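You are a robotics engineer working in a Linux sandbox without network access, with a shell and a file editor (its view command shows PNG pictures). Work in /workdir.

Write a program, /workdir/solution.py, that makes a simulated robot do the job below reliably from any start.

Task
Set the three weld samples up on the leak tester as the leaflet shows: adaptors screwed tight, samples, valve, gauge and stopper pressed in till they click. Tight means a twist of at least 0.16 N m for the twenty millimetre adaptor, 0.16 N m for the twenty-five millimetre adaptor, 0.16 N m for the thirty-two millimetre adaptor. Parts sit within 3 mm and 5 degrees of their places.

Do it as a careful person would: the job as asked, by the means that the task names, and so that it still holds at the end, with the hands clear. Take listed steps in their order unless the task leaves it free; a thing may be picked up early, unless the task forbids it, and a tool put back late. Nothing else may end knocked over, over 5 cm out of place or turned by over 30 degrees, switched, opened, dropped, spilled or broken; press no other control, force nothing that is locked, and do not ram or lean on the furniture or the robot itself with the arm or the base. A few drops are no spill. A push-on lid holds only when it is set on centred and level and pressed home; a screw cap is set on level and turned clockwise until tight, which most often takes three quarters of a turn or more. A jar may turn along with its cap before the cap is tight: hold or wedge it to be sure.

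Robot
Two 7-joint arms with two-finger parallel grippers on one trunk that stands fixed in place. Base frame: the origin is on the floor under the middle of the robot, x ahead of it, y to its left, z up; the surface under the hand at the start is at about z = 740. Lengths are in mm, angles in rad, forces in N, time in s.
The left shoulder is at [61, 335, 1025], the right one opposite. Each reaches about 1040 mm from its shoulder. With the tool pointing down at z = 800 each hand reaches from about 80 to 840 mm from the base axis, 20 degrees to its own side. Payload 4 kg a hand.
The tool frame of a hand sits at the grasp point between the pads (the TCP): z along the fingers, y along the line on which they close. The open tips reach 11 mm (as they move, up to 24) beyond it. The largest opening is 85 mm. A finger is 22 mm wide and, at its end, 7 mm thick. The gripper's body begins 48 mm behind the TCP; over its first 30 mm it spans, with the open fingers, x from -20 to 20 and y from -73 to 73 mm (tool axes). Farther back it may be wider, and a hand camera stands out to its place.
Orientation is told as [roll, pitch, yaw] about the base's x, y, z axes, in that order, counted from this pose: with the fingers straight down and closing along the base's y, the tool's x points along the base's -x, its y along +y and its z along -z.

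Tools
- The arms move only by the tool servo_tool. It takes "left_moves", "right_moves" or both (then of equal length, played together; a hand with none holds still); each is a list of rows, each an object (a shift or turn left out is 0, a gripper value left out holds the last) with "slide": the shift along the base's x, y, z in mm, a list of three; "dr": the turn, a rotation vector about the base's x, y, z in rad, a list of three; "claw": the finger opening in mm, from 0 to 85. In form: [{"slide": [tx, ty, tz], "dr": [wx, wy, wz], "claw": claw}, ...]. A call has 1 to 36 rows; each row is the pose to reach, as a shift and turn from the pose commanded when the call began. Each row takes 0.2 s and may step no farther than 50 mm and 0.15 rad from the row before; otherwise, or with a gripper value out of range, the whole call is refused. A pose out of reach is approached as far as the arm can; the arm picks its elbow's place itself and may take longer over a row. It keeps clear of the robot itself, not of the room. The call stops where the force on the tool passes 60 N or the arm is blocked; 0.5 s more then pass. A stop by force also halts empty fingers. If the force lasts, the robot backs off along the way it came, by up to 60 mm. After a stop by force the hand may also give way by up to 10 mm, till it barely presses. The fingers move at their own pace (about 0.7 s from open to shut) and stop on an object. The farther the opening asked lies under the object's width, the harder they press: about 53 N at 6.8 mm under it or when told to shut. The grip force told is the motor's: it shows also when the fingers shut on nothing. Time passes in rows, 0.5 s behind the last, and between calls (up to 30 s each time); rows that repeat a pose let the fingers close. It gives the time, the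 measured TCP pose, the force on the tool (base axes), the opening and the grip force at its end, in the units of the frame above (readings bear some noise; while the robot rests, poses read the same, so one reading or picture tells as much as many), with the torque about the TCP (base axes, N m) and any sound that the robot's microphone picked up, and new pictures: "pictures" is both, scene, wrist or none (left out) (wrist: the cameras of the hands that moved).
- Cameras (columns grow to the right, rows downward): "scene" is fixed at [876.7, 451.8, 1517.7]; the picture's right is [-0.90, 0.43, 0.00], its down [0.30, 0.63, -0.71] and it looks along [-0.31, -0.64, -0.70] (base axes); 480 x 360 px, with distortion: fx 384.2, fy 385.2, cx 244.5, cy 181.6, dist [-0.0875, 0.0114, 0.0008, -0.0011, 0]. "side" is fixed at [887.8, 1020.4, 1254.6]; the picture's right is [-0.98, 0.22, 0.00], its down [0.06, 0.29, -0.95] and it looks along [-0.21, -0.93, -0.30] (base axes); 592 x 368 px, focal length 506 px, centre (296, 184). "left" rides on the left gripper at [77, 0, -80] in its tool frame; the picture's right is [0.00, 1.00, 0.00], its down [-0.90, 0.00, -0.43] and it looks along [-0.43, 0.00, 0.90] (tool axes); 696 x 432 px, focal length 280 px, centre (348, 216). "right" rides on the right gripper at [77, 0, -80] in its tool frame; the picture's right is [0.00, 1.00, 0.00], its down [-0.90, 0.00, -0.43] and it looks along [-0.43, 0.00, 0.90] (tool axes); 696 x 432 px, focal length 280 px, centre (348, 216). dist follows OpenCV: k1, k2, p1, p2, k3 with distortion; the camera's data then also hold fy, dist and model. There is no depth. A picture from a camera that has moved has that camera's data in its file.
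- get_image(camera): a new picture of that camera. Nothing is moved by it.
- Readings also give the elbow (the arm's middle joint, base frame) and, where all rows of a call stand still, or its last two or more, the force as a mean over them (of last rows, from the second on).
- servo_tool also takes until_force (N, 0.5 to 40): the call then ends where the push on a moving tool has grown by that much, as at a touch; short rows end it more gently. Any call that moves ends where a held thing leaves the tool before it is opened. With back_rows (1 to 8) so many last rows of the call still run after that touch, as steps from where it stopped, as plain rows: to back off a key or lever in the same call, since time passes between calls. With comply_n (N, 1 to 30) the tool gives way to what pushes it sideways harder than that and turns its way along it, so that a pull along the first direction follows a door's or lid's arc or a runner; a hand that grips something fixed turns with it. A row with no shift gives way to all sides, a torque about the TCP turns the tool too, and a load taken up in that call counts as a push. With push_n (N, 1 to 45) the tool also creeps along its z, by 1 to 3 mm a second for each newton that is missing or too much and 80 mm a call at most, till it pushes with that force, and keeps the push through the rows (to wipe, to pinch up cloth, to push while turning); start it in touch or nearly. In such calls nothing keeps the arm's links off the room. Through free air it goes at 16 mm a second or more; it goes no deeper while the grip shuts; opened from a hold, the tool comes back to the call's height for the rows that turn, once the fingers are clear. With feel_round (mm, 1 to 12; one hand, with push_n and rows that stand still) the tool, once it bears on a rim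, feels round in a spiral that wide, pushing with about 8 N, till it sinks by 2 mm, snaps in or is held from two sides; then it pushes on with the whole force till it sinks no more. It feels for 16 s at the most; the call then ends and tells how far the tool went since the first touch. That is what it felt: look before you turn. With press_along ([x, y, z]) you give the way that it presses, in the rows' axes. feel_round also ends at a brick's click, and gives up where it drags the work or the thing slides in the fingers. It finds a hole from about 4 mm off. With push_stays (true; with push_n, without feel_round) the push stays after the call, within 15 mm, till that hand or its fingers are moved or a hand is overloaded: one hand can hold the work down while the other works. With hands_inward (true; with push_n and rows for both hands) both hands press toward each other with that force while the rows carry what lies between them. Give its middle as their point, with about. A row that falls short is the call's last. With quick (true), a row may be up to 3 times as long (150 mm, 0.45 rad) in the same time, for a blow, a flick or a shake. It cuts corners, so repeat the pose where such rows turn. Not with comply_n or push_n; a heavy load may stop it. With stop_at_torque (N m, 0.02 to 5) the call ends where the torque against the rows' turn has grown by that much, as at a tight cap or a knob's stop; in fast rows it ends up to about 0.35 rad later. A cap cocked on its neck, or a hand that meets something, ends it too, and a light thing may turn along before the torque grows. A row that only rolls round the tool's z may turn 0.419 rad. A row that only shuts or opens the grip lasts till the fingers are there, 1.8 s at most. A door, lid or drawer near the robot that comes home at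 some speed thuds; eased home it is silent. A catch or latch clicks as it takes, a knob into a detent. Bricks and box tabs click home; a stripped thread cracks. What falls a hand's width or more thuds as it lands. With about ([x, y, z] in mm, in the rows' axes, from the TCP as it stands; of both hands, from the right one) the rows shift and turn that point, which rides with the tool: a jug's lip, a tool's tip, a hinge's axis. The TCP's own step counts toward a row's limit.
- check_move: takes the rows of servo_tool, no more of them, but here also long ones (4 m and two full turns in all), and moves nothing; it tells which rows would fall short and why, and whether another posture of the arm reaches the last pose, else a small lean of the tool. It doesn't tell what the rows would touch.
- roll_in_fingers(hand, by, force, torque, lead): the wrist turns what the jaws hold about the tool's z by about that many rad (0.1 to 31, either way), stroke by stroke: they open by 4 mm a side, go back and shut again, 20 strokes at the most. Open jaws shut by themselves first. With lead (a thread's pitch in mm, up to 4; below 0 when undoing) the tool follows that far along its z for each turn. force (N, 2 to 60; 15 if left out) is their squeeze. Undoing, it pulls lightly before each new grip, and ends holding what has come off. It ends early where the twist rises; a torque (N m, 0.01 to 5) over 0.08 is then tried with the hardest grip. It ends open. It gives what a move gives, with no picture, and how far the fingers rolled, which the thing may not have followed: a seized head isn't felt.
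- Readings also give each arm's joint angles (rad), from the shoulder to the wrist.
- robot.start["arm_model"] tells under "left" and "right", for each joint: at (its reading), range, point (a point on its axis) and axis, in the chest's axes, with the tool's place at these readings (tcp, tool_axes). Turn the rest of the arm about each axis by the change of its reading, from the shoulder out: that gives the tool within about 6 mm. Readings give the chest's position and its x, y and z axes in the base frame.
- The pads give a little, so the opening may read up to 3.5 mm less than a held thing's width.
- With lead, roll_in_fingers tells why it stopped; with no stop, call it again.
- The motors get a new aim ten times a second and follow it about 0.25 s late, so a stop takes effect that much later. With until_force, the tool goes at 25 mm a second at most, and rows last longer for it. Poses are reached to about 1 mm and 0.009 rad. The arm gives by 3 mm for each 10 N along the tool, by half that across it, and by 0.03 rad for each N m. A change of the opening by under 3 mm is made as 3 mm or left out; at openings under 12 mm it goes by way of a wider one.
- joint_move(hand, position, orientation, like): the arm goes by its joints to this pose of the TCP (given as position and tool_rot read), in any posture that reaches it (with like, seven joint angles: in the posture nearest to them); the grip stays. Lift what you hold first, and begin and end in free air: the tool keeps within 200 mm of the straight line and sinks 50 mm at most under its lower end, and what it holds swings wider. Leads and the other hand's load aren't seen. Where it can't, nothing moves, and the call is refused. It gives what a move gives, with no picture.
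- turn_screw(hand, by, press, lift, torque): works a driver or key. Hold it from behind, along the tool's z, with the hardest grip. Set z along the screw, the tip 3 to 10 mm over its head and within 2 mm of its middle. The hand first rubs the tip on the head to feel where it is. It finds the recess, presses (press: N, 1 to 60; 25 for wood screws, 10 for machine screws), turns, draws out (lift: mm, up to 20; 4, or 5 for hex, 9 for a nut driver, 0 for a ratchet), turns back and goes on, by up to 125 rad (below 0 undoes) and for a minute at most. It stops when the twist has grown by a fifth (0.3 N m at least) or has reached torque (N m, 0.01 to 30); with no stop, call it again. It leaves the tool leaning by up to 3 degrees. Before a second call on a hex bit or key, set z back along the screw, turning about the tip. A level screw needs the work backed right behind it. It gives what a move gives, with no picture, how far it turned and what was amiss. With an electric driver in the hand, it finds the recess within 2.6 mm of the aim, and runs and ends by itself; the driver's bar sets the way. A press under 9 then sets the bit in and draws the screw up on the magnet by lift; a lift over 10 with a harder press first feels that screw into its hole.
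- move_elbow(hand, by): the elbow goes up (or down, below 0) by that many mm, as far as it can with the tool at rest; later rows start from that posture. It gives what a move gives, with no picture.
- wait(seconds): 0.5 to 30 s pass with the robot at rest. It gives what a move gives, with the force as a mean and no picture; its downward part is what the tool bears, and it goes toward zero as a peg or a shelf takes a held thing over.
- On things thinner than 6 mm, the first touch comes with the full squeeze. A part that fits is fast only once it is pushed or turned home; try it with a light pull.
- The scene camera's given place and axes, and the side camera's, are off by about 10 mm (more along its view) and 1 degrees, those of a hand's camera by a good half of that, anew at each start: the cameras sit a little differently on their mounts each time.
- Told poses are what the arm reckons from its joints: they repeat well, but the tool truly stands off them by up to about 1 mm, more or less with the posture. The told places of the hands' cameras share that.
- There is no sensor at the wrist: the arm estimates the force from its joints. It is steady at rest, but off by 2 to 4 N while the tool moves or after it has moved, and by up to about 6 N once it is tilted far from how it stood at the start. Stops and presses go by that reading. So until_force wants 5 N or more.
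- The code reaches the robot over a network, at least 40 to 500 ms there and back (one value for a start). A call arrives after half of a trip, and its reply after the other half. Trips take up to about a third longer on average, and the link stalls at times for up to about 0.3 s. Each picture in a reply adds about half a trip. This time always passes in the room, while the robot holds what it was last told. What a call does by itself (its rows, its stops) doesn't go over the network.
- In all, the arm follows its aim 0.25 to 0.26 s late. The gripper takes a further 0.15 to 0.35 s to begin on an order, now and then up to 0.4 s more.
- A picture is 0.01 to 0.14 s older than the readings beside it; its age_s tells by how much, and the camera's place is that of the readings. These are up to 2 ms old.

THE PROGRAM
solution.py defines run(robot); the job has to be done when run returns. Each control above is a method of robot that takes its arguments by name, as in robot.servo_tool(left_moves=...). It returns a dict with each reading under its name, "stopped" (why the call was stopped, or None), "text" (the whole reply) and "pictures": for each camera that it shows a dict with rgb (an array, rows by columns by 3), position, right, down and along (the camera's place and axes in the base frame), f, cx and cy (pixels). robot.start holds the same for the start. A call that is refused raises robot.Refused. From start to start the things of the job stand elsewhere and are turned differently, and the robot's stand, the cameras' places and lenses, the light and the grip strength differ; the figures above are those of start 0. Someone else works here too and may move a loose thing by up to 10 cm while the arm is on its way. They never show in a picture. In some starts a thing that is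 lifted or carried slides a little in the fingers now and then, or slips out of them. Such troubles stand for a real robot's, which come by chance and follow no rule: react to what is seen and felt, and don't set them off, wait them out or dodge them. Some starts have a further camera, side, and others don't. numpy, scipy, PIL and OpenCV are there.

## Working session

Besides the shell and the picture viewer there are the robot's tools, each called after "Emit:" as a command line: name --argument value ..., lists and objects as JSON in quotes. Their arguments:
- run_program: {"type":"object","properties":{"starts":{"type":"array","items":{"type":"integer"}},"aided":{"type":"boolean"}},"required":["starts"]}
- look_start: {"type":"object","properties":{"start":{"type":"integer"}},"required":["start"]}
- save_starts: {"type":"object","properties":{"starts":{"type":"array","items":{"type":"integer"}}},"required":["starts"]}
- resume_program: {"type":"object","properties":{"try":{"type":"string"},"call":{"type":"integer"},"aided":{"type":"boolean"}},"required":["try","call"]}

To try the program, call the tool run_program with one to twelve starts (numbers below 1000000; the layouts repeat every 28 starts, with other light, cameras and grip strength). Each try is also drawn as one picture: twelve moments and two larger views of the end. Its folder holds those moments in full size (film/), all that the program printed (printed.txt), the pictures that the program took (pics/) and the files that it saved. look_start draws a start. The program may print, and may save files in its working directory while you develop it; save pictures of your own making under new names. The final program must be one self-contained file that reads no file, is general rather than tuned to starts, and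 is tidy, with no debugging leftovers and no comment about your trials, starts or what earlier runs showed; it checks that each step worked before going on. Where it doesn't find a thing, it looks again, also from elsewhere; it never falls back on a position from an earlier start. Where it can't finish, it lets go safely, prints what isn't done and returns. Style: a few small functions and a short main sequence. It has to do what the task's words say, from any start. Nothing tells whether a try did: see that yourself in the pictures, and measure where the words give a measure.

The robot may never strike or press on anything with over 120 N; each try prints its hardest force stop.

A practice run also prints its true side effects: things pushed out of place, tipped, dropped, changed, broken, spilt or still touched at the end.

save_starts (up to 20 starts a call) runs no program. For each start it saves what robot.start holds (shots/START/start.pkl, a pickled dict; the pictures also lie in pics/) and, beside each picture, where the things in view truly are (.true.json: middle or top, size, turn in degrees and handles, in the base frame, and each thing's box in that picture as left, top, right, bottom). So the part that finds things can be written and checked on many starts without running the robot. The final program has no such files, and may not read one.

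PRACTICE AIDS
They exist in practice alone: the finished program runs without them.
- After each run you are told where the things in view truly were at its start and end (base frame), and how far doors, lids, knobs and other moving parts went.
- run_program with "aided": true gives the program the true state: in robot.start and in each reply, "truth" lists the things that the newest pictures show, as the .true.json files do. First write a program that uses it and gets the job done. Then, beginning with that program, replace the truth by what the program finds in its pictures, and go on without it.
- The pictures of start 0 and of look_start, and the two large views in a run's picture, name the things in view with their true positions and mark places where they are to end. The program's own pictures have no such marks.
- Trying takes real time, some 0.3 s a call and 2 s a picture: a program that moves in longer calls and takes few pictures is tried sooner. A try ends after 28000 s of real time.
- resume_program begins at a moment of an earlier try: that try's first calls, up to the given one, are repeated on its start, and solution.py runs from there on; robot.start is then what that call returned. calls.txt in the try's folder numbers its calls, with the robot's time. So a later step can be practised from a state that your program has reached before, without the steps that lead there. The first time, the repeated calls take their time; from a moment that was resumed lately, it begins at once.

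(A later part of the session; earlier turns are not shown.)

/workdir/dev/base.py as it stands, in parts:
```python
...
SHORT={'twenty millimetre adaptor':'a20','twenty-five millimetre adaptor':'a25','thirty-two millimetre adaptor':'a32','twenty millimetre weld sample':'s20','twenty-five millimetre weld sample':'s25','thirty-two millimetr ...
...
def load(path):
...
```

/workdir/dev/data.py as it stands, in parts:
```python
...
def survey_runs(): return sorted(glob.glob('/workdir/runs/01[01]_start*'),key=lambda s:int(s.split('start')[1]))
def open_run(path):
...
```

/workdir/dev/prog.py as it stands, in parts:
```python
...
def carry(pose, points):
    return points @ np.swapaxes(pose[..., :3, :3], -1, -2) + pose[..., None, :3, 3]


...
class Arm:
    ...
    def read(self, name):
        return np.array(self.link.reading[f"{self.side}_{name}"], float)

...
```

```bash
cd /workdir; cat src/d_arm.py src/e_job.py dev/hooks.py dev/data.py dev/base.py dev/mont.py
```

```text
# ---------------------------------------------------------------- the arms

def glide(start, end, steps, long_way=0):
    """Poses on a straight line: the tool's axis swings the shortest way, and it rolls about it."""
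    tilt = swing(start[..., :3, 2], end[..., :3, 2])
    rest = inv(frame(turn=tilt) @ start) @ end
    roll = np.arctan2(rest[..., 1, 0], rest[..., 0, 0])
    roll = roll - long_way * np.copysign(2 * PI, roll)
    share = np.linspace(0, 1, steps + 1)[1:]
    poses = spin(tilt, share) @ start @ spin(Z, np.multiply.outer(share, roll))
    poses[..., :3, 3] = place_of(start) + np.multiply.outer(share, place_of(end) - place_of(start))
    return poses


def rows_between(start, end, long_way=0, step=45.0):
    """The glide between two poses, cut as finely as the servo's rows have to be."""
    first = glide(start, end, 100, long_way)[0]
    steps = 100 * max(norm(place_of(first) - place_of(start)) / step,
                      norm(turn_of(first @ inv(start))) / 0.135)
    return glide(start, end, int(steps) + 1, long_way)


class Arm:
    """One arm: its readings, its kinematics and its moves."""

    def __init__(self, link, side):
        self.link, self.side = link, side
        self.model = link.robot.start["arm_model"][side]
        self.chest = frame(link.reading["chest position"])
        self.chest[:3, :3] = np.transpose(link.reading["chest axes"])
        self.shoulder = carry(self.chest, np.array(self.model["point"]))[1]
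        self.mount = Thing("camera mount", [], np.eye(4))

    def read(self, name):
        return np.array(self.link.reading[f"{self.side}_{name}"], float)

    @property
    def pose(self):
        turn = Rotation.from_euler("xyz", self.read("tool_rot")).as_rotvec()
        return frame(self.read("position"), turn) @ spin(Y, PI)

    @property
    def gap(self):
        return float(np.clip(self.read("finger_gap"), 0, 85))

    def forward(self, angles):
        """Tool poses, joint points and joint axes for an array of joint angles."""
        points, axes = np.array(self.model["point"]), unit(np.array(self.model["axis"]))
        turns = frame(points, (angles - self.model["at"])[..., None] * axes) @ frame(-points)
        chain = list(itertools.accumulate(turns.swapaxes(0, 1), np.matmul, initial=self.chest))
        tool = frame(self.model["tcp"])
        tool[:3, :3] = np.transpose(self.model["tool_axes"])
        links = np.stack(chain[1:], 1)
        axes = (links[..., :3, :3] @ axes[..., None])[..., 0]
        return chain[-1] @ tool, carry(links, points[:, None])[..., 0, :], axes

    def follow(self, angles, paths):
        """Predict the joints as the servo leads the tool along paths (steps x paths x pose).

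        Gives the last angles, the least room left to a joint's stop, and all joint points."""
        angles = np.broadcast_to(angles, (paths.shape[1], 7))
        low, high = np.array(self.model["range"]).T
        room, trace = np.ones(len(angles)), []
        for goal in list(paths) + [paths[-1]]:
            tool, points, axes = self.forward(angles)
            jacobian = np.concatenate([np.cross(axes, place_of(tool)[:, None] - points) / 1000, axes], 2)
            error = np.c_[(place_of(goal) - place_of(tool)) / 1000, turn_of(goal @ inv(tool))]
            normal = jacobian.swapaxes(1, 2) @ jacobian + 2e-5 * np.eye(6)
            change = (jacobian @ np.linalg.solve(normal, error[..., None]))[..., 0]
            angles = angles + np.clip(change, -1, 1)
            margins = np.minimum(angles - low, high - angles) - [.1, .1, .1, .2, .1, .04, .1]
            room = np.minimum(room, np.minimum(margins.min(1), 2 - 2.5 * abs(change).max(1)))
            trace.append(points)
        return angles, np.where(abs(change).max(1) < 0.06, room, -1), np.array(trace)

    def reach(self, angles, starts, goals):
        """For each goal: the cost of gliding there (infinite out of reach) and the last angles."""
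        ways = []
        for long_way in (0, 1):
            last, room, trace = self.follow(angles, glide(starts, goals, 20, long_way))
            elbow = trace[-1, :, 3, 2] - self.shoulder[2]
            cost = (0.05 * abs(last - angles).sum(1) + 1.5 * np.maximum(0.4 - room, 0)
                    + np.maximum(150 - elbow, 0) / 150)
            ways.append((np.where(room > 0, cost, np.inf), last))
        longer = ways[1][0] < ways[0][0]
        return np.minimum(ways[0][0], ways[1][0]), np.where(longer[:, None], ways[1][1], ways[0][1])

    def solids(self):
        points = self.forward(self.read("joint angles")[None])[1][0]
        links = [rod(points[a], points[b], 55) for a, b in ((1, 3), (3, 5), (5, 6))]
        return links + moved(self.pose, hand_solids(self.gap))

    def rows(self, path, claw=None):
        start = self.pose
        rows = [{"slide": (place_of(pose) - place_of(start)).tolist(),
                 "dr": turn_of(pose @ inv(start)).tolist()} for pose in path]
        return [row if claw is None else {**row, "claw": float(np.clip(claw, 0, 85))} for row in rows]

    def servo(self, rows, **options):
        return self.link.call("servo_tool", **{f"{self.side}_moves": rows}, **options)

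    def move(self, goal, claw=None, step=45.0, **options):
        return self.servo(self.rows(rows_between(self.pose, goal, step=step), claw), **options)

    def route(self, goal, obstacles, body):
        """The lowest free way to the goal for the body (points in the tool frame), or None."""
        start, angles = self.pose, self.read("joint angles")
        tightest = min(self.follow(angles, start[None, None])[1][0] - 0.02, 0)
        for height in TABLE_HEIGHT + np.array([0, 110, 150, 200, 260, 330]):
            up, over = (shift(Z, max(height - pose[2, 3], 0)) @ pose for pose in (start, goal))
            for long_way in (0, 1):
                across = rows_between(up, over, long_way)
                if clearance(carry(glide(up, over, 3 * len(across), long_way), body), obstacles).min() < 20:
                    continue
                path = np.concatenate([rows_between(start, up), across, rows_between(over, goal)])
                _, room, trace = self.follow(angles, path[:, None])
                limbs = np.linspace(trace[:, 0, [3, 5]], trace[:, 0, [5, 6]], 6)
                if room[0] > tightest and clearance(limbs, obstacles, 70).min() > 65:
                    return path
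        return None

    def run(self, path, claw=None):
        """Play a path; tells whether the tool got to its end."""
        for piece in np.array_split(path, (len(path) + 19) // 20):
            rows = self.rows(piece, claw)
            if self.servo(rows)["stopped"] or norm(place_of(self.pose) - place_of(piece[-1])) > 8:
                return False
        return True


class Link:
    """The robot, with its newest readings."""

    def __init__(self, robot):
        self.robot, self.reading = robot, robot.start

    def call(self, name, **arguments):
        reply = getattr(self.robot, name)(**arguments)
        self.reading = reply if "t" in reply else self.reading
        return reply


class Cell:
    def __init__(self, robot):
        self.link = Link(robot)
        self.arms = [Arm(self.link, side) for side in ("left", "right")]
        self.bench = guess_bench([View(robot.start["pictures"][name]) for name in ("scene", "left", "right")])
        self.views = []

    def obstacles(self, arm):
        other = self.arms[arm is self.arms[0]]
        unknown = [box((90, 330), (-280, 280), (0, 275)), box((-235, 315), (-380, 380), (0, 100))]
        return moved(self.bench, BENCH + TESTER + unknown) + other.solids() + ROBOT

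    def travel(self, arm, goals, costs):
        body, obstacles = skin(hand_solids(85), 20), self.obstacles(arm)
        costs = np.where(clearance(carry(goals, body), obstacles) > 22, costs, np.inf)
        order = np.argsort(costs)[:min(150, np.isfinite(costs).sum())]
        if len(order):
            costs = costs[order] + arm.reach(arm.read("joint angles"), arm.pose, goals[order])[0]
            for index in order[np.argsort(costs)[:min(12, np.isfinite(costs).sum())]]:
                path = arm.route(goals[index], obstacles, body)
                if path is not None:
                    ok = arm.run(path, 85)
                    if not ok: print("fell short", arm.side, arm.read("joint angles"))
                    return ok
        print("no way", arm.side)
        return False

    def park(self, arm):
        spot = np.array([270, 1.3 * arm.shoulder[1], 1090])
        self.travel(arm, frame(spot, np.outer(circle(12), Z)) @ spin(Y, PI), np.zeros(12))

    def photo(self, arm):
        reply = arm.servo([{}], pictures="wrist")
        self.views.append(View(reply["pictures"][arm.side], arm))

    def look(self, arm, target, distance, earlier):
        tilt, side, roll = grid([0.05, 0.3, 0.55, 0.8], circle(10), circle(8)).T
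        cameras = frame(target) @ spin(Z, side) @ spin(Y, PI - tilt) @ spin(Z, roll) @ shift(Z, -distance)
        goals = cameras @ inv(CAMERA)
        costs = np.where(goals[:, 2, 2] < -0.5, 0.5 * tilt, np.inf)
        for view in earlier:
            costs += 0.6 * np.exp(-(norm(turn_of(cameras @ inv(view.told)), axis=1) / 0.8) ** 2)
            costs += 0.6 * np.exp(-(norm(place_of(cameras) - place_of(view.told), axis=1) / 120) ** 2)
        if self.travel(arm, goals, costs):
            self.photo(arm)


ROBOT = [box((-130, 130), (-450, 450), (690, 760)), tube(70, (0, 1700))]


def run(robot):
    cell = Cell(robot)
    for arm in sorted(cell.arms, key=lambda arm: norm(arm.shoulder - place_of(cell.bench))):
        if norm((arm.shoulder - place_of(cell.bench))[:2]) > 800:
            continue
        cell.park(cell.arms[arm is cell.arms[0]])
        first = len(cell.views)
        for target in carry(cell.bench, np.array([[-80, -220, 0], [80, -220, 0], [50, 0, 0], [80, 220, 0], [-80, 220, 0], [-100, 0, 0]])):
            cell.look(arm, target, 420, cell.views[first:])


import pickle as _pk, time as _tm
class _Log:
    def __init__(s,robot):
        s._r=robot; s.start=robot.start; s.Refused=robot.Refused; s._f=open('log.pkl','wb')
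        s._put('start',{},robot.start)
    def _put(s,name,kw,r):
        r=dict(r)
        if 'pictures' in r:
            r['pictures']={k:{**{a:b for a,b in c.items() if a!='rgb'},'png':cv2.imencode('.png',np.asarray(c['rgb'])[...,::-1])[1]} for k,c in r['pictures'].items()}
        _pk.dump((name,kw,r),s._f); s._f.flush()
    def __getattr__(s,name):
        f=getattr(s._r,name)
        def call(**kw):
            r=f(**kw); s._put(name,kw,r); return r
        return call
_run=run
def run(robot):
    np.set_printoptions(precision=2,suppress=True,linewidth=170)
    t=_tm.time(); c=_tm.process_time()
    try: _run(_Log(robot))
    finally: print('real %.0f cpu %.0f'%(_tm.time()-t,_tm.process_time()-c), _tm.strftime('%H:%M:%S'))
import sys,glob,pickle,time,types; sys.path.insert(0,'/workdir/dev')
import importlib, numpy as np, cv2
from base import load, truth, SHORT
from mont import mont
import prog as P
from prog import *
np.set_printoptions(precision=2,suppress=True,linewidth=170)
def survey_runs(): return sorted(glob.glob('/workdir/runs/01[01]_start*'),key=lambda s:int(s.split('start')[1]))
def open_run(path):
    L=load(path+'/log.pkl'); robot=types.SimpleNamespace(start=L[0][2]); link=Link(robot)
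    arms={s:Arm(link,s) for s in ('left','right')}; views=[]; T={}
    for k,(n,kw,r) in enumerate(L):
        if 't' in r: link.reading=r
        if 'truth' in r: T={**truth(r),**T}
        if k:
            for s,c in r.get('pictures',{}).items():
                if s in arms: views.append(View(c,arms[s])); views[-1].k=k; views[-1].truth=truth(r)
    return L,link,arms,views,T
def table_colour(v,bench):
    pts=carry(bench,grid(range(-220,100,12),range(-365,370,12),[0])); ok=v.shows(pts,moved(bench,TESTER+BENCH[:4]))
    return np.median(sample(v.rgb,v.project(pts[ok])),0) if ok.sum()>20 else None
def draw(v,things,others=[],scale=1,img=None,found=0):
    im=cv2.resize(v.rgb[...,::-1].copy(),None,fx=scale,fy=scale,interpolation=cv2.INTER_CUBIC) if img is None else img
    for t in things:
        if t.pose is None: continue
        pts,n,f,m,w=find_edges(v,t,others+[s for o in things if o is not t for s in o.solids],found or 2)
        for p,q,mm in zip(v.project(carry(t.pose,pts)),f,m):
            x,y=np.round((p+.5)*scale-.5).astype(int); im[y,x]=(255,0,255)
            if scale>2: cv2.circle(im,(x,y),1,(255,0,255),-1)
            if found and mm>0.2:
                x,y=np.round((q+.5)*scale-.5).astype(int); cv2.circle(im,(x,y),1 if scale>2 else 0,(0,255,255),-1)
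    return im
def crop(v,im,point,size,scale):
    p=(v.project(np.array(point,float))+.5)*scale-.5
    return cv2.getRectSubPix(im,(size*scale,size*scale),(float(round(p[0])),float(round(p[1]))))
D=np.radians(1)
def prepared(path):
    L,link,arms,views,T=open_run(path)
    bench=guess_bench([View(L[0][2]['pictures'][n]) for n in ('scene','left','right')])
    last={}
    for v in views:
        c=table_colour(v,bench); last[v.arm]=c if c is not None else last[v.arm]; v.learn_colours(last[v.arm])
    tester=Thing('t',TESTER,bench); leaf=None
    for a in sorted(arms.values(),key=lambda a:a is not views[0].arm):
        vs=[v for v in views if v.arm is a][:6]
        if not vs: continue
        if leaf is None: fit([tester],vs,[],[(tester,tester.pose,[20,20,0,0,0,8*D])],(25,20,12,8))
        mount=lambda:(a.mount,a.mount.pose,[4,4,8,.5*D,.5*D,.5*D])
        fit([tester],vs,[],[(tester,tester.pose,[10,10,1,0,0,3*D]),mount()],(12,8,6,4,3))
        if leaf is None:
            leaf=Thing('l',LEAFLET,tester.pose@shift(X,212)); fit([leaf],vs,tester.solids,[(leaf,leaf.pose,[25,40,0,0,0,5*D])],(40,30,20,12,8,4,2))
    both=Thing('b',TESTER+[TABLE],tester.pose)
    q=fit([both],views,leaf.solids,[(both,both.pose,[3,3,1,0,0,D])]+[(a.mount,a.mount.pose,[4,4,8,.5*D,.5*D,.5*D]) for a in arms.values()],(4,3,2,2))
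    return L,link,arms,views,T,both,leaf,q
def make_parts(): return dict(s32=weld_sample(32,90,34),s25=weld_sample(25,96,33),s20=weld_sample(20,84,32),a32=adaptor(32,46),a25=adaptor(25,39),a20=adaptor(20,34),val=valve(),gau=gauge(),sto=stopper())
PAL=np.array([[0,255,0],[255,60,0],[0,0,255],[255,255,255],[255,0,255],[0,200,255],[40,60,80]])
def classes(v): return np.clip(np.tensordot(np.dstack(v.colours)/255,PAL,1),0,255).astype(np.uint8)
def restored(path):
    L,link,arms,views,T=open_run(path); bp,lp,pp,mp=pickle.load(open(path+'/fit.pkl','rb'))
    for s,a in arms.items(): a.mount.pose=mp[s]
    last={}
    for v in views:
        c=table_colour(v,bp); last[v.arm]=c if c is not None else last[v.arm]; v.learn_colours(last[v.arm])
    parts=make_parts()
    for k in parts: parts[k].pose=pp[k]
    return views,T,Thing('b',TESTER+[TABLE],bp),Thing('l',LEAFLET,lp),parts,arms
import numpy as np, cv2, pickle
from scipy.spatial.transform import Rotation as Rot
R0=np.diag([-1.,1,-1])
def unit(v): v=np.asarray(v,float); return v/np.linalg.norm(v)
class B:
    def __init__(s,robot): s.r=robot; s.last=robot.start; s.n=0
    def pose(s,h):
        return np.array(s.last[h+'_position']), Rot.from_euler('xyz',s.last[h+'_tool_rot']).as_matrix()@R0
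    def go(s,h,p,R=None,claw=None,step=45,**kw):
        p0,Ra=s.pose(h)
        if R is None: R=Ra
        d=np.asarray(p,float)-p0; w=Rot.from_matrix(R@Ra.T).as_rotvec()
        n=int(max(1,np.ceil(np.linalg.norm(d)/step),np.ceil(np.linalg.norm(w)/0.14)))
        rows=[dict(slide=(d*k/n).tolist(),dr=(w*k/n).tolist()) for k in range(1,n+1)]
        if claw is not None:
            for r in rows: r['claw']=claw
        s.last=s.r.servo_tool(**{h+'_moves':rows},**kw)
        if s.last['stopped']: print('STOP',s.last['stopped'])
        return s.last
    def cam_at(s,h,eye,target,down):
        a=unit(np.array(target,float)-eye); d=np.array(down,float); d=unit(d-a*(d@a)); r=np.cross(d,a)
        C=np.array([[0,1,0],[-0.9024,0,-0.4309],[-0.4309,0,0.9024]]).T
        R=np.array([r,d,a]).T@C.T
        R=Rot.from_matrix(R).as_matrix()
        return np.array(eye)-R@[77,0,-80],R
class Log:
    """dev proxy: records every call"""
    def __init__(s,robot):
        s._r=robot; s.start=robot.start; s.Refused=robot.Refused; s._f=open('log.pkl','wb'); s._n=0
        s._put('start',{},robot.start)
    def _put(s,name,kw,r):
        r=dict(r)
        if 'pictures' in r:
            r['pictures']={k:{**{a:b for a,b in c.items() if a!='rgb'},'png':cv2.imencode('.png',np.asarray(c['rgb'])[...,::-1])[1]} for k,c in r['pictures'].items()}
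        pickle.dump((name,kw,r),s._f); s._f.flush()
    def __getattr__(s,name):
        f=getattr(s._r,name)
        def call(**kw):
            r=f(**kw); s._put(name,kw,r); return r
        return call
SHORT={'twenty millimetre adaptor':'a20','twenty-five millimetre adaptor':'a25','thirty-two millimetre adaptor':'a32','twenty millimetre weld sample':'s20','twenty-five millimetre weld sample':'s25','thirty-two millimetre weld sample':'s32','bleed valve':'val','pressure gauge':'gau','blanking stopper':'sto','leaflet':'leaf'}
def truth(r): return {SHORT[t['name']]:t for t in r.get('truth',[])}
def toolR(yaw,pitch=0,roll=0): return Rot.from_euler('xyz',[roll,pitch,yaw]).as_matrix()@R0
def load(path):
    out=[]
    with open(path,'rb') as f:
        while True:
            try: e=pickle.load(f)
            except EOFError: break
            for c in e[2].get('pictures',{}).values(): c['rgb']=cv2.imdecode(c.pop('png'),1)[...,::-1].copy()
            out.append(e)
    return out
def show(tag,r,h='right'):
    std=('t','stopped','text','truth','pictures','chest position','chest axes')
    ex={k:v for k,v in r.items() if k not in std and not k.startswith('left_') and not k.startswith('right_') and 'allow' not in k and not k.startswith('stopped in')}
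    print(tag,'t',r['t'],r[h+'_position'],r[h+'_tool_rot'],'F',r[h+'_force'],'T',r[h+'_torque'],'gap',r[h+'_finger_gap'],r[h+'_grip_force'],(r['stopped'] or '')[:150],ex or '')
import cv2, numpy as np, sys
def mont(files, out, cols, scale=1.0, label=True):
    ims=[]
    for f in files:
        im=cv2.imread(f) if isinstance(f,str) else f.copy()
        if im is None: continue
        if scale!=1: im=cv2.resize(im,None,fx=scale,fy=scale,interpolation=cv2.INTER_CUBIC if scale>1 else cv2.INTER_AREA)
        if label and isinstance(f,str): cv2.putText(im,f[-32:],(3,14),0,0.45,(0,255,255),1)
        ims.append(im)
    h=max(i.shape[0] for i in ims); w=max(i.shape[1] for i in ims)
    rows=(len(ims)+cols-1)//cols
    M=np.zeros((rows*h,cols*w,3),np.uint8)
    for k,i in enumerate(ims):
        M[k//cols*h:k//cols*h+i.shape[0],k%cols*w:k%cols*w+i.shape[1]]=i
    cv2.imwrite(out,M)
if __name__=='__main__':
    mont(sys.argv[4:],sys.argv[1],int(sys.argv[2]),float(sys.argv[3]))
```

View /workdir/start0/pics/000_scene.png

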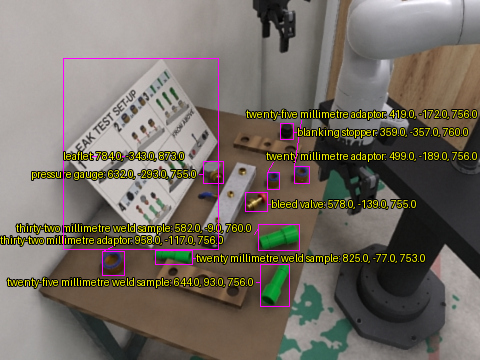

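```bash
cd /workdir; ls; ls runs dev shots | head -150; cat dev/t11.py; python3 - <<'E'
import json,glob
f=sorted(glob.glob('shots/0/pics/*.true.json'))
print(f)
print(open(f[0]).read()[:3000])
E
```

```text
dev
pics
runs
shots
solution.py
src
start0
dev:
ba.py
base.py
bench0.pkl
build.sh
data.py
hooks.py
m.png
m2.png
mont.py
prog.py
t1.py
t10.py
t11.py
t12.py
t13.py
t14.py
t15.py
t2.py
t3.py
t4.py
t5.py
t6.py
t7.py
t8.py
t9.py

runs:
003_start2
004_start6
005_start6
006_start6
007_start6
008_start6
009_start0
010_start0
010_start7
010_start9
011_start1
011_start10
011_start11
011_start12
011_start13
011_start14
011_start2
011_start3
011_start4
011_start5
011_start6
011_start8

shots:
0
1
10
11
12
13
14
15
16
17
18
19
2
20
21
22
23
24
25
26
27
3
4
5
6
7
8
9
from data import *
runs=survey_runs()[int(sys.argv[1])::int(sys.argv[2])]
for path in runs:
    L,link,arms,views,T,b,leaf,q=prepared(path); views=views[:6]
    parts=make_parts(); cells=carry(b.pose,grid(range(-235,330,5),range(-395,400,5),[0])); s=path.split('start')[1]; t=time.time()
    for k,p in parts.items():
        others=b.solids+moved(b.pose,BENCH[:4])+leaf.solids+[x for o in parts.values() if o is not p for x in o.solids]
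        q=search(p,views,others,cells)
        if p.pose is None: s+=f' {k}:NONE'; continue
        sec=max([r[0] for r in P.search.results if r[1] is not None and norm(carry(r[1],np.outer([0,p.length],Z))-carry(p.pose,np.outer([0,p.length],Z)),axis=1).max()>10]+[0])
        e=p.middle-T[k]['centre']; tilt=np.degrees(np.arccos(p.pose[2,2]))-T[k]['tilt']
        s+=f' {k}:{q*100:.0f}/{sec*100:.0f}'+(f'!({e[0]:.0f},{e[1]:.0f},{e[2]:.0f};{tilt:.0f})' if norm(e)>2 or abs(tilt)>3 else '')
    print(s,'%.0fs'%(time.time()-t),flush=True)
    pickle.dump((b.pose,leaf.pose,{k:p.pose for k,p in parts.items()},{s:a.mount.pose for s,a in arms.items()}),open(path+'/fit.pkl','wb'))
['shots/0/pics/000_left.true.json', 'shots/0/pics/000_right.true.json', 'shots/0/pics/000_scene.true.json', 'shots/0/pics/000_side.true.json']
{"time_s": 0.0, "things": [{"name": "twenty millimetre adaptor", "centre": [499.0, -189.0, 756.0], "size": [34.0, 34.0, 32.0], "yaw": 4.0, "tilt": 0, "foot_top_z": [740.0, 772.0], "box": [58, 111, 113, 146]}, {"name": "twenty millimetre weld sample", "centre": [825.0, -77.0, 753.0], "size": [29.0, 29.0, 84.0], "yaw": 29.0, "tilt": 85, "foot_top_z": [733.0, 774.0], "box": [243, 315, 258, 341]}, {"name": "bleed valve", "centre": [578.0, -139.0, 755.0], "size": [30.0, 30.0, 58.0], "yaw": 14.0, "tilt": 89, "foot_top_z": [739.0, 770.0], "box": [128, 169, 174, 218]}, {"name": "twenty-five millimetre adaptor", "centre": [419.0, -172.0, 756.0], "size": [39.0, 39.0, 32.0], "yaw": -26.0, "tilt": 0, "foot_top_z": [740.0, 772.0], "box": [35, 20, 105, 69]}, {"name": "twenty-five millimetre weld sample", "centre": [644.0, 93.0, 756.0], "size": [34.0, 34.0, 96.0], "yaw": 147.0, "tilt": 86, "foot_top_z": [732.0, 779.0], "box": [312, 208, 372, 273]}, {"name": "pressure gauge", "centre":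 [632.0, -293.0, 755.0], "size": [50.0, 34.0, 81.0], "yaw": -4.0, "tilt": 96, "foot_top_z": [733.0, 777.0], "box": [10, 212, 86, 252]}, {"name": "thirty-two millimetre adaptor", "centre": [958.0, -117.0, 756.0], "size": [46.0, 46.0, 32.0], "yaw": 11.0, "tilt": 0, "foot_top_z": [740.0, 772.0], "box": [218, 374, 243, 407]}, {"name": "thirty-two millimetre weld sample", "centre": [582.0, -9.0, 760.0], "size": [41.0, 41.0, 90.0], "yaw": 63.0, "tilt": 85, "foot_top_z": [731.0, 788.0], "box": [239, 158, 276, 236]}, {"name": "blanking stopper", "centre": [359.0, -357.0, 760.0], "size": [41.0, 41.0, 40.0], "yaw": -55.0, "tilt": 0, "foot_top_z": [740.0, 780.0]}, {"name": "leaflet", "centre": [784.0, -343.0, 873.0], "size": [420.0, 193.0, 265.0], "yaw": -135.0, "tilt": 0, "foot_top_z": [740.0, 1005.0], "box": [0, 224, 183, 432]}]}
```

```bash
cd /workdir; cat > dev/lay.py <<'E'
from data import *
import json
def layout_truth(s):
    T={}
    for f in glob.glob(f'/workdir/shots/{s}/pics/*.true.json'):
        for t in json.load(open(f))['things']: T[SHORT[t['name']]]=t
    return T
if __name__=='__main__':
    B=pickle.load(open('/workdir/dev/bench0.pkl','rb')); print(type(B), B[0] if 0 in B or isinstance(B,list) else '')
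    for s in range(28):
        T=layout_truth(s); b=np.array(B[s])
        out=f'{s:2d} ({b[0,3]:.0f},{b[1,3]:.0f},{np.degrees(np.arctan2(b[1,0],b[0,0])):.0f})'
        for k in 'a20 a25 a32 s20 s25 s32 val gau sto'.split():
            if k not in T: out+=f' {k}:?'; continue
            u=carry(inv(b),np.array([T[k]['centre']]))[0]
            out+=f" {k}:{u[0]:.0f},{u[1]:.0f}/{T[k]['tilt']}"
        print(out)
E
cd dev; python3 lay.py
```

```text
<class 'dict'> (np.int64(631), np.int64(-176), np.int64(-42))Traceback (most recent call last):
  File "/workdir/dev/lay.py", line 12, in <module>
    out=f'{s:2d} ({b[0,3]:.0f},{b[1,3]:.0f},{np.degrees(np.arctan2(b[1,0],b[0,0])):.0f})'
                   ~^^^^^
IndexError: too many indices for array: array is 1-dimensional, but 2 were indexed
```

```bash
cd /workdir/dev; sed -i 's/b=np.array(B\[s\])/b=frame([B[s][0],B[s][1],740],np.radians(round(B[s][2]\/45)*45)*Z)/' lay.py; python3 lay.py
```

```text
<class 'dict'> (np.int64(631), np.int64(-176), np.int64(-42))
 0 (631,-176,-45) a20:-84,-103/0 a25:-153,-147/0 a32:190,273/0 s20:67,207/85 s25:-181,199/86 s32:-153,83/85 val:-64,-11/89 gau:83,-82/96 sto:-64,-320/0
 1 (652,-281,-45) a20:-269,-210/0 a25:-316,90/0 a32:-255,-28/0 s20:-276,282/85 s25:-274,456/86 s32:-240,173/85 val:-44,191/89 gau:-112,-71/96 sto:-322,-3/0
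 2 (619,-11,0) a20:-186,-125/0 a25:-163,275/0 a32:66,149/0 s20:-65,308/85 s25:114,281/86 s32:-192,-21/85 val:65,14/89 gau:-65,-97/96 sto:14,-160/0
 3 (634,40,-45) a20:-70,118/0 a25:75,165/0 a32:-134,124/0 s20:112,159/85 s25:-155,12/86 s32:-54,-29/85 val:93,-315/89 gau:86,69/96 sto:-139,-91/0
 4 (619,-29,0) a20:-104,-47/0 a25:77,-41/0 a32:-143,311/0 s20:-39,309/85 s25:52,88/86 s32:-72,76/85 val:-77,-191/89 gau:-8,-178/96 sto:-168,-215/0
 5 (643,43,-45) a20:-163,106/0 a25:-153,-175/0 a32:-26,-186/0 s20:-153,1/85 s25:-148,-87/86 s32:161,270/85 val:-110,-313/89 gau:-62,-68/96 sto:110,-298/0
 6 (520,-23,0) a20:-134,117/0 a25:-49,49/0 a32:-152,-158/0 s20:65,66/85 s25:56,199/86 s32:91,313/85 val:-177,-22/89 gau:-91,-71/96 sto:77,-42/0
 7 (679,-5,-45) a20:-20,-339/0 a25:-141,81/0 a32:-122,-122/0 s20:146,265/85 s25:-97,-59/86 s32:-181,198/85 val:41,-188/89 gau:-184,-14/96 sto:-177,-194/0
 8 (637,40,-45) a20:-184,-148/0 a25:-111,9/0 a32:-186,45/0 s20:-98,-71/85 s25:-83,140/86 s32:61,153/85 val:-173,-262/89 gau:-84,-326/96 sto:117,-303/0
 9 (427,418,0) a20:-155,108/0 a25:53,-146/0 a32:-24,340/0 s20:42,-16/0 s25:-150,27/86 s32:-152,328/85 val:-187,-155/89 gau:-104,-171/96 sto:-185,-98/0
10 (469,28,0) a20:17,-177/0 a25:-115,-169/0 a32:-62,152/0 s20:-187,120/85 s25:66,119/86 s32:-146,342/85 val:-153,-55/89 gau:49,-317/96 sto:69,-96/0
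11 (634,31,-45) a20:-97,50/0 a25:158,274/0 a32:-173,-11/0 s20:-3,150/83 s25:-183,149/86 s32:43,66/85 val:-57,-302/89 gau:-107,-97/96 sto:120,-279/0
12 (664,-59,-45) a20:-97,-1/0 a25:77,-100/0 a32:-87,-149/0 s20:-146,161/85 s25:-124,78/86 s32:-100,301/85 val:44,-324/89 gau:108,-276/96 sto:-124,-307/0
13 (517,73,0) a20:-165,-317/0 a25:-170,-88/0 a32:-72,-170/0 s20:-92,57/85 s25:68,159/86 s32:-125,148/85 val:-97,-40/89 gau:35,-154/94 sto:128,-322/0
14 (418,376,0) a20:-156,-334/0 a25:-27,330/0 a32:-48,166/0 s20:-142,223/85 s25:-121,-33/86 s32:69,135/85 val:-180,-111/89 gau:-45,-334/96 sto:-123,77/0
15 (517,-17,0) a20:-92,-88/0 a25:-170,40/0 a32:-130,-174/0 s20:-90,80/85 s25:195,252/86 s32:83,95/85 val:-171,-64/89 gau:61,-125/96 sto:-26,-180/0
16 (511,322,0) a20:76,-105/0 a25:-81,-159/0 a32:-69,68/0 s20:-67,332/85 s25:-177,122/86 s32:-12,191/85 val:-160,-138/89 gau:50,-303/96 sto:-127,-321/0
17 (421,526,0) a20:-121,53/0 a25:-166,326/0 a32:-93,-149/0 s20:-22,168/90 s25:122,331/86 s32:51,50/85 val:-155,-294/89 gau:-64,-49/96 sto:-3,-328/0
18 (664,7,-45) a20:-80,-19/0 a25:84,62/0 a32:-174,86/0 s20:83,115/85 s25:-77,110/86 s32:-167,246/85 val:38,-297/89 gau:-126,-130/96 sto:54,-121/0
19 (568,430,0) a20:-112,27/0 a25:-46,26/0 a32:-104,-76/0 s20:-18,136/79 s25:157,230/86 s32:-94,155/85 val:98,-309/89 gau:-35,-199/96 sto:20,-327/0
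20 (520,-20,0) a20:-172,-277/0 a25:-63,-128/0 a32:78,-126/0 s20:-98,156/85 s25:-84,338/86 s32:-113,-47/85 val:-38,-311/89 gau:60,58/96 sto:-173,-202/0
21 (412,427,0) a20:-135,147/0 a25:-67,-8/0 a32:139,325/0 s20:-159,-46/85 s25:3,187/86 s32:-65,119/85 val:96,-199/89 gau:-43,-173/94 sto:-135,-153/0
22 (634,-164,-45) a20:-148,-139/0 a25:-83,-64/0 a32:-160,33/0 s20:8,187/85 s25:-133,158/86 s32:-124,316/85 val:-151,-277/89 gau:-25,-168/96 sto:176,-227/0
23 (634,37,-45) a20:-192,-126/0 a25:-100,324/0 a32:83,-66/0 s20:-116,28/85 s25:-48,143/86 s32:57,197/85 val:1,-292/89 gau:136,-288/96 sto:-84,-152/0
24 (472,379,0) a20:-157,-51/0 a25:148,327/0 a32:-113,34/0 s20:-61,-105/85 s25:5,329/86 s32:-32,188/85 val:46,63/89 gau:106,-282/96 sto:-63,-321/0
25 (670,76,-45) a20:112,-300/0 a25:-153,-37/0 a32:71,105/0 s20:-153,86/85 s25:-150,209/86 s32:-18,179/85 val:-52,-333/89 gau:-147,-113/96 sto:71,-61/0
26 (637,43,-45) a20:-72,-40/0 a25:-139,-182/0 a32:-145,-104/0 s20:-102,150/85 s25:-141,28/86 s32:52,312/85 val:-48,-191/89 gau:72,-321/96 sto:-98,-326/0
27 (472,370,0) a20:-140,-110/0 a25:48,40/0 a32:73,128/0 s20:165,296/85 s25:-142,373/83 s32:-111,156/85 val:-151,57/89 gau:162,-272/96 sto:70,-65/0
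```

```bash
cd /workdir/dev; python3 - <<'E'
from data import *
L,link,arms,views,T=open_run(survey_runs()[6])
m=arms['left'].model
for k,v in m.items(): print(k,np.array(v))
print(arms['left'].shoulder,arms['right'].shoulder)
for p in survey_runs():
    L=load(p+'/log.pkl')
    print(p[-8:],[ (int(min(r[s+'_elbow'][2] for n,k,r in L if 't' in r))) for s in ('left','right')], L[0][2]['chest position'], np.array([r['left_joint angles'] for n,k,r in L if 't' in r])[-1],np.array([r['right_joint angles'] for n,k,r in L if 't' in r])[-1])
print(L[-1][2]['text'])
E
cat ../runs/008_start6/printed.txt | head -60
```

```text
at [-0.44  0.55 -1.11  1.43  0.49  1.46  2.47]
range [[-3.05  3.05]
 [-2.2   2.2 ]
 [-3.05  3.05]
 [ 0.03  2.53]
 [-3.05  3.05]
 [-2.04  2.04]
 [-3.05  3.05]]
point [[  60.   330.  -128.4]
 [  57.7  334.9    0. ]
 [ 154.2  386.8  179.7]
 [ 250.2  428.4  362.4]
 [ 409.8  295.7  342.4]
 [ 492.5  230.5  330.8]
 [ 492.3  230.5  163.3]]
axis [[ 0.    0.   -1.  ]
 [-0.42  0.91  0.  ]
 [ 0.47  0.22  0.85]
 [ 0.51  0.73 -0.47]
 [ 0.78 -0.61 -0.11]
 [ 0.62  0.79  0.  ]
 [-0.    0.   -1.  ]]
slides [False False False False False False False]
tcp [492.3 230.7  21.3]
tool_axes [[-1. -0.  0.]
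 [-0.  1.  0.]
 [-0.  0. -1.]]
[  57.6  334.9 1024.8] [  57.6 -334.9 1024.8]
0_start0 [1316, 1291] [-0.0, 0.0, 1024.8] [ 0.05  0.29 -0.55  1.85 -0.46  0.5   1.28] [-0.48 -0.18 -0.02  1.88  0.    1.45  2.04]
1_start1 [1305, 1302] [0.2, -0.2, 1024.6] [ 0.11  0.76 -0.75  0.93  0.18  1.6   2.33] [-1.03 -0.19 -0.43  1.86 -0.08  1.46  2.18]
1_start2 [1195, 1267] [0.2, -0.0, 1024.9] [-2.59 -0.68 -2.57  1.03 -0.75  1.72  2.12] [-0.4  -0.19  0.06  1.88  0.01  1.45  2.55]
1_start3 [1338, 1199] [0.1, 0.0, 1024.7] [ 0.62 -0.33  0.77  1.9   0.22  1.48 -2.51] [ 0.95  0.53 -0.34  1.44  0.56  1.13  1.68]
1_start4 [1320, 1272] [-0.0, 0.1, 1024.7] [ 1.1   0.35 -0.26  1.82  0.95  0.96 -0.83] [-0.53 -0.19 -0.05  1.88 -0.01  1.44  2.05]
1_start5 [1335, 1213] [0.1, -0.0, 1024.8] [ 0.21 -0.24  0.51  1.9   0.12  1.46 -2.34] [ 0.48  0.45 -0.9   1.88  1.05  1.08  2.55]
1_start6 [1184, 1324] [-0.1, -0.0, 1024.8] [-2.35 -0.66 -1.33  1.92 -0.78  1.8  -2.04] [ 0.07 -0.22  0.41  1.89  0.09  1.45  1.89]
0_start7 [1309, 1248] [-0.0, 0.2, 1024.8] [ 0.83  0.64  0.19  1.02  0.33  1.47 -1.67] [-0.65 -0.19 -0.15  1.88 -0.02  1.44  2.08]
1_start8 [1331, 1197] [-0.1, -0.2, 1024.8] [ 0.34 -0.26  0.6   1.9   0.15  1.46 -2.39] [ 1.02  0.85 -0.58  1.05  0.9   1.67  2.23]
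0_start9 [1376, 1396] [0.1, -0.1, 1025.0] [-0.29  0.16  0.46  1.74 -0.1   1.57 -2.48] [ 0.38 -0.27  0.62  1.9   0.16  1.47  2.3 ]
_start10 [1313, 1304] [0.1, 0.1, 1024.8] [-0.04 -0.21  0.33  1.89  0.07  1.45  1.41] [ 1.02  0.57 -0.59  1.33  0.52  1.66  2.22]
_start11 [1330, 1225] [0.1, -0.1, 1024.9] [ 0.24 -0.24  0.53  1.89  0.12  1.46 -2.35] [ 0.67  0.66 -0.53  1.06  0.41  1.45  2.01]
_start12 [1283, 1250] [0.2, -0.3, 1024.9] [ 1.22  0.42  0.52  1.52  0.32  1.04 -1.91] [-0.05 -0.21  0.33  1.89  0.06  1.45  2.45]
_start13 [1333, 1208] [-0.2, 0.1, 1024.8] [ 0.59 -0.32  0.75  1.9   0.22  1.48  1.16] [-1.84 -0.99 -1.79  0.68 -1.2   1.5   0.49]
_start14 [1387, 1361] [0.1, -0.0, 1024.8] [-0.18 -0.19  0.22  1.88  0.05  1.45 -2.23] [ 1.47  0.47  0.75  1.76 -0.93  0.68 -0.81]
t: 65.6
left_position: [270.2, 435.3, 1090.3]
left_tool_rot: [0.0, 0.005, -0.519]
left_force: [0.2, 1.4, -0.8]
left_mean force: [0.19, 1.36, -0.77]
left_torque: [-0.1, 0.02, -0.01]
left_finger_gap: 85.1
left_grip_force: 0.1
left_joint angles: [-0.178, -0.194, 0.223, 1.883, 0.047, 1.45, -2.232]
left_elbow: [-19.0, 321.0, 1438.0]
right_position: [356.4, 178.5, 976.9]
right_tool_rot: [-0.539, -0.159, 2.59]
right_force: [-2.4, 1.7, -0.7]
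right_mean force: [-2.4, 1.7, -0.75]
right_torque: [-0.18, -0.3, -0.04]
right_finger_gap: 85.1
right_grip_force: 0.0
right_joint angles: [1.47, 0.473, 0.747, 1.761, -0.93, 0.679, -0.81]
right_elbow: [87.0, -135.9, 1397.0]
right joints allow a turn about the tool's z of: [2.443, -5.585]
chest position: [0.1, -0.0, 1024.8]
chest axes: [[1.0, 0.0, 0.0], [0.0, 1.0, 0.0], [0.0, 0.0, 1.0]]
grip t 311.3 [576.4, 291.4, 769.3] [-0.002, 0.785, 3.068] F [0.9, -1.5, 1.3] T [0.1, 0.25, 0.19] gap 41.2 56.7  
above t 325.1 [514.4, -115.2, 891.1] [-0.004, -0.695, 0.007] F [2.9, 1.5, -0.5] T [-0.11, 0.26, -0.13] gap 41.2 56.9  
    s32 ([521.0, -115.0, 855.0], 177.0, 1)
touch t 331.2 [513.8, -114.7, 870.4] [-0.002, -0.696, 0.003] F [2.1, 1.3, 2.8] T [-0.07, 0.45, 0.05] gap 41.2 56.7 stopped in row 25 (left hand): the force on the tool changed by as much as was asked; the commanded pose now lies on the row's line, as far along as t 
    s32 ([520.0, -115.0, 835.0], 177.0, 0)
push20 t 333.8 [513.7, -115.0, 870.1] [0.002, -0.702, 0.002] F [-5.1, 7.1, 19.5] T [0.13, 0.45, -0.05] gap 41.2 57.2  
push30 t 336.1 [513.7, -115.0, 869.9] [0.0, -0.707, 0.004] F [-6.9, 8.7, 29.3] T [0.23, 0.43, -0.02] gap 41.2 56.8  
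push38 t 338.4 [513.4, -114.6, 869.0] [-0.004, -0.719, 0.011] F [-9.7, 11.0, 37.6] T [0.31, 0.39, 0.15] gap 41.2 57.0  {'heard': 'snap'}
push45 t 340.7 [513.4, -114.7, 868.9] [-0.003, -0.723, 0.011] F [-11.6, 12.9, 44.6] T [0.39, 0.42, 0.21] gap 41.2 57.0  
    s32 ([520.0, -115.0, 833.0], 177.0, 0)
pull t 343.2 [513.4, -114.6, 868.9] [-0.003, -0.721, 0.011] F [-8.9, 9.9, 33.3] T [0.23, 0.22, 0.2] gap 41.2 57.6  
    s32 ([520.0, -115.0, 833.0], 177.0, 0)
open t 346.1 [513.3, -114.5, 868.9] [-0.005, -0.723, 0.01] F [1.9, 0.7, 1.8] T [-0.11, 0.38, 0.03] gap 65.5 0.1  
    s32 ([520.0, -115.0, 833.0], 177.0, 0)
grip t 354.7 [596.1, -64.5, 783.0] [0.005, 0.0, -0.003] F [0.7, 1.7, -2.4] T [-0.24, 0.21, -0.09] gap 41.2 60.9  
    sto ([598.0, -66.0, 918.0], 154.0, 0)
above t 358.6 [519.5, -115.3, 927.5] [0.002, 0.003, -0.002] F [-0.4, 1.6, -2.4] T [-0.21, -0.03, 0.0] gap 41.2 61.4  
    sto ([521.0, -115.0, 904.0], 154.0, 0)
touch t 364.0 [519.6, -114.6, 910.5] [0.002, 0.003, 0.0] F [-0.6, 1.5, 0.4] T [-0.21, 0.01, -0.02] gap 41.2 60.7 stopped in row 21 (left hand): the force on the tool changed by as much as was asked; the commanded pose now lies on the row's line, as far along as t 
    sto ([520.0, -115.0, 888.0], 154.0, 0)
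push20 t 366.6 [519.5, -114.8, 910.2] [-0.002, -0.002, 0.0] F [-4.4, 6.4, 20.0] T [-0.02, 0.18, 0.0] gap 41.2 60.7  
push30 t 368.8 [519.3, -114.6, 909.6] [0.002, -0.007, 0.002] F [-5.5, 9.1, 29.3] T [0.01, 0.27, -0.09] gap 41.2 61.0  {'heard': 'snap'}
push38 t 371.1 [519.3, -114.6, 909.5] [-0.002, -0.011, 0.002] F [-7.1, 10.9, 37.2] T [0.05, 0.27, -0.09] gap 41.2 60.7  
push45 t 373.4 [519.3, -114.5, 908.5] [-0.007, -0.014, 0.005] F [-8.9, 13.2, 44.0] T [0.0, 0.26, 0.13] gap 41.2 60.6  
    sto ([520.0, -115.0, 887.0], 154.0, 0)
    s32 ([520.0, -115.0, 833.0], 177.0, 0)
pull t 376.3 [519.3, -114.4, 908.5] [-0.005, -0.011, 0.004] F [-6.7, 10.5, 33.5] T [-0.11, 0.18, 0.1] gap 41.2 60.9  
    sto ([520.0, -115.0, 887.0], 154.0, 0)
open t 378.9 [519.1, -114.3, 908.6] [-0.005, -0.011, 0.005] F [0.5, 1.4, 0.0] T [-0.29, 0.11, 0.02] gap 65.2 0.1  
    sto ([520.0, -115.0, 887.0], 154.0, 0)
```

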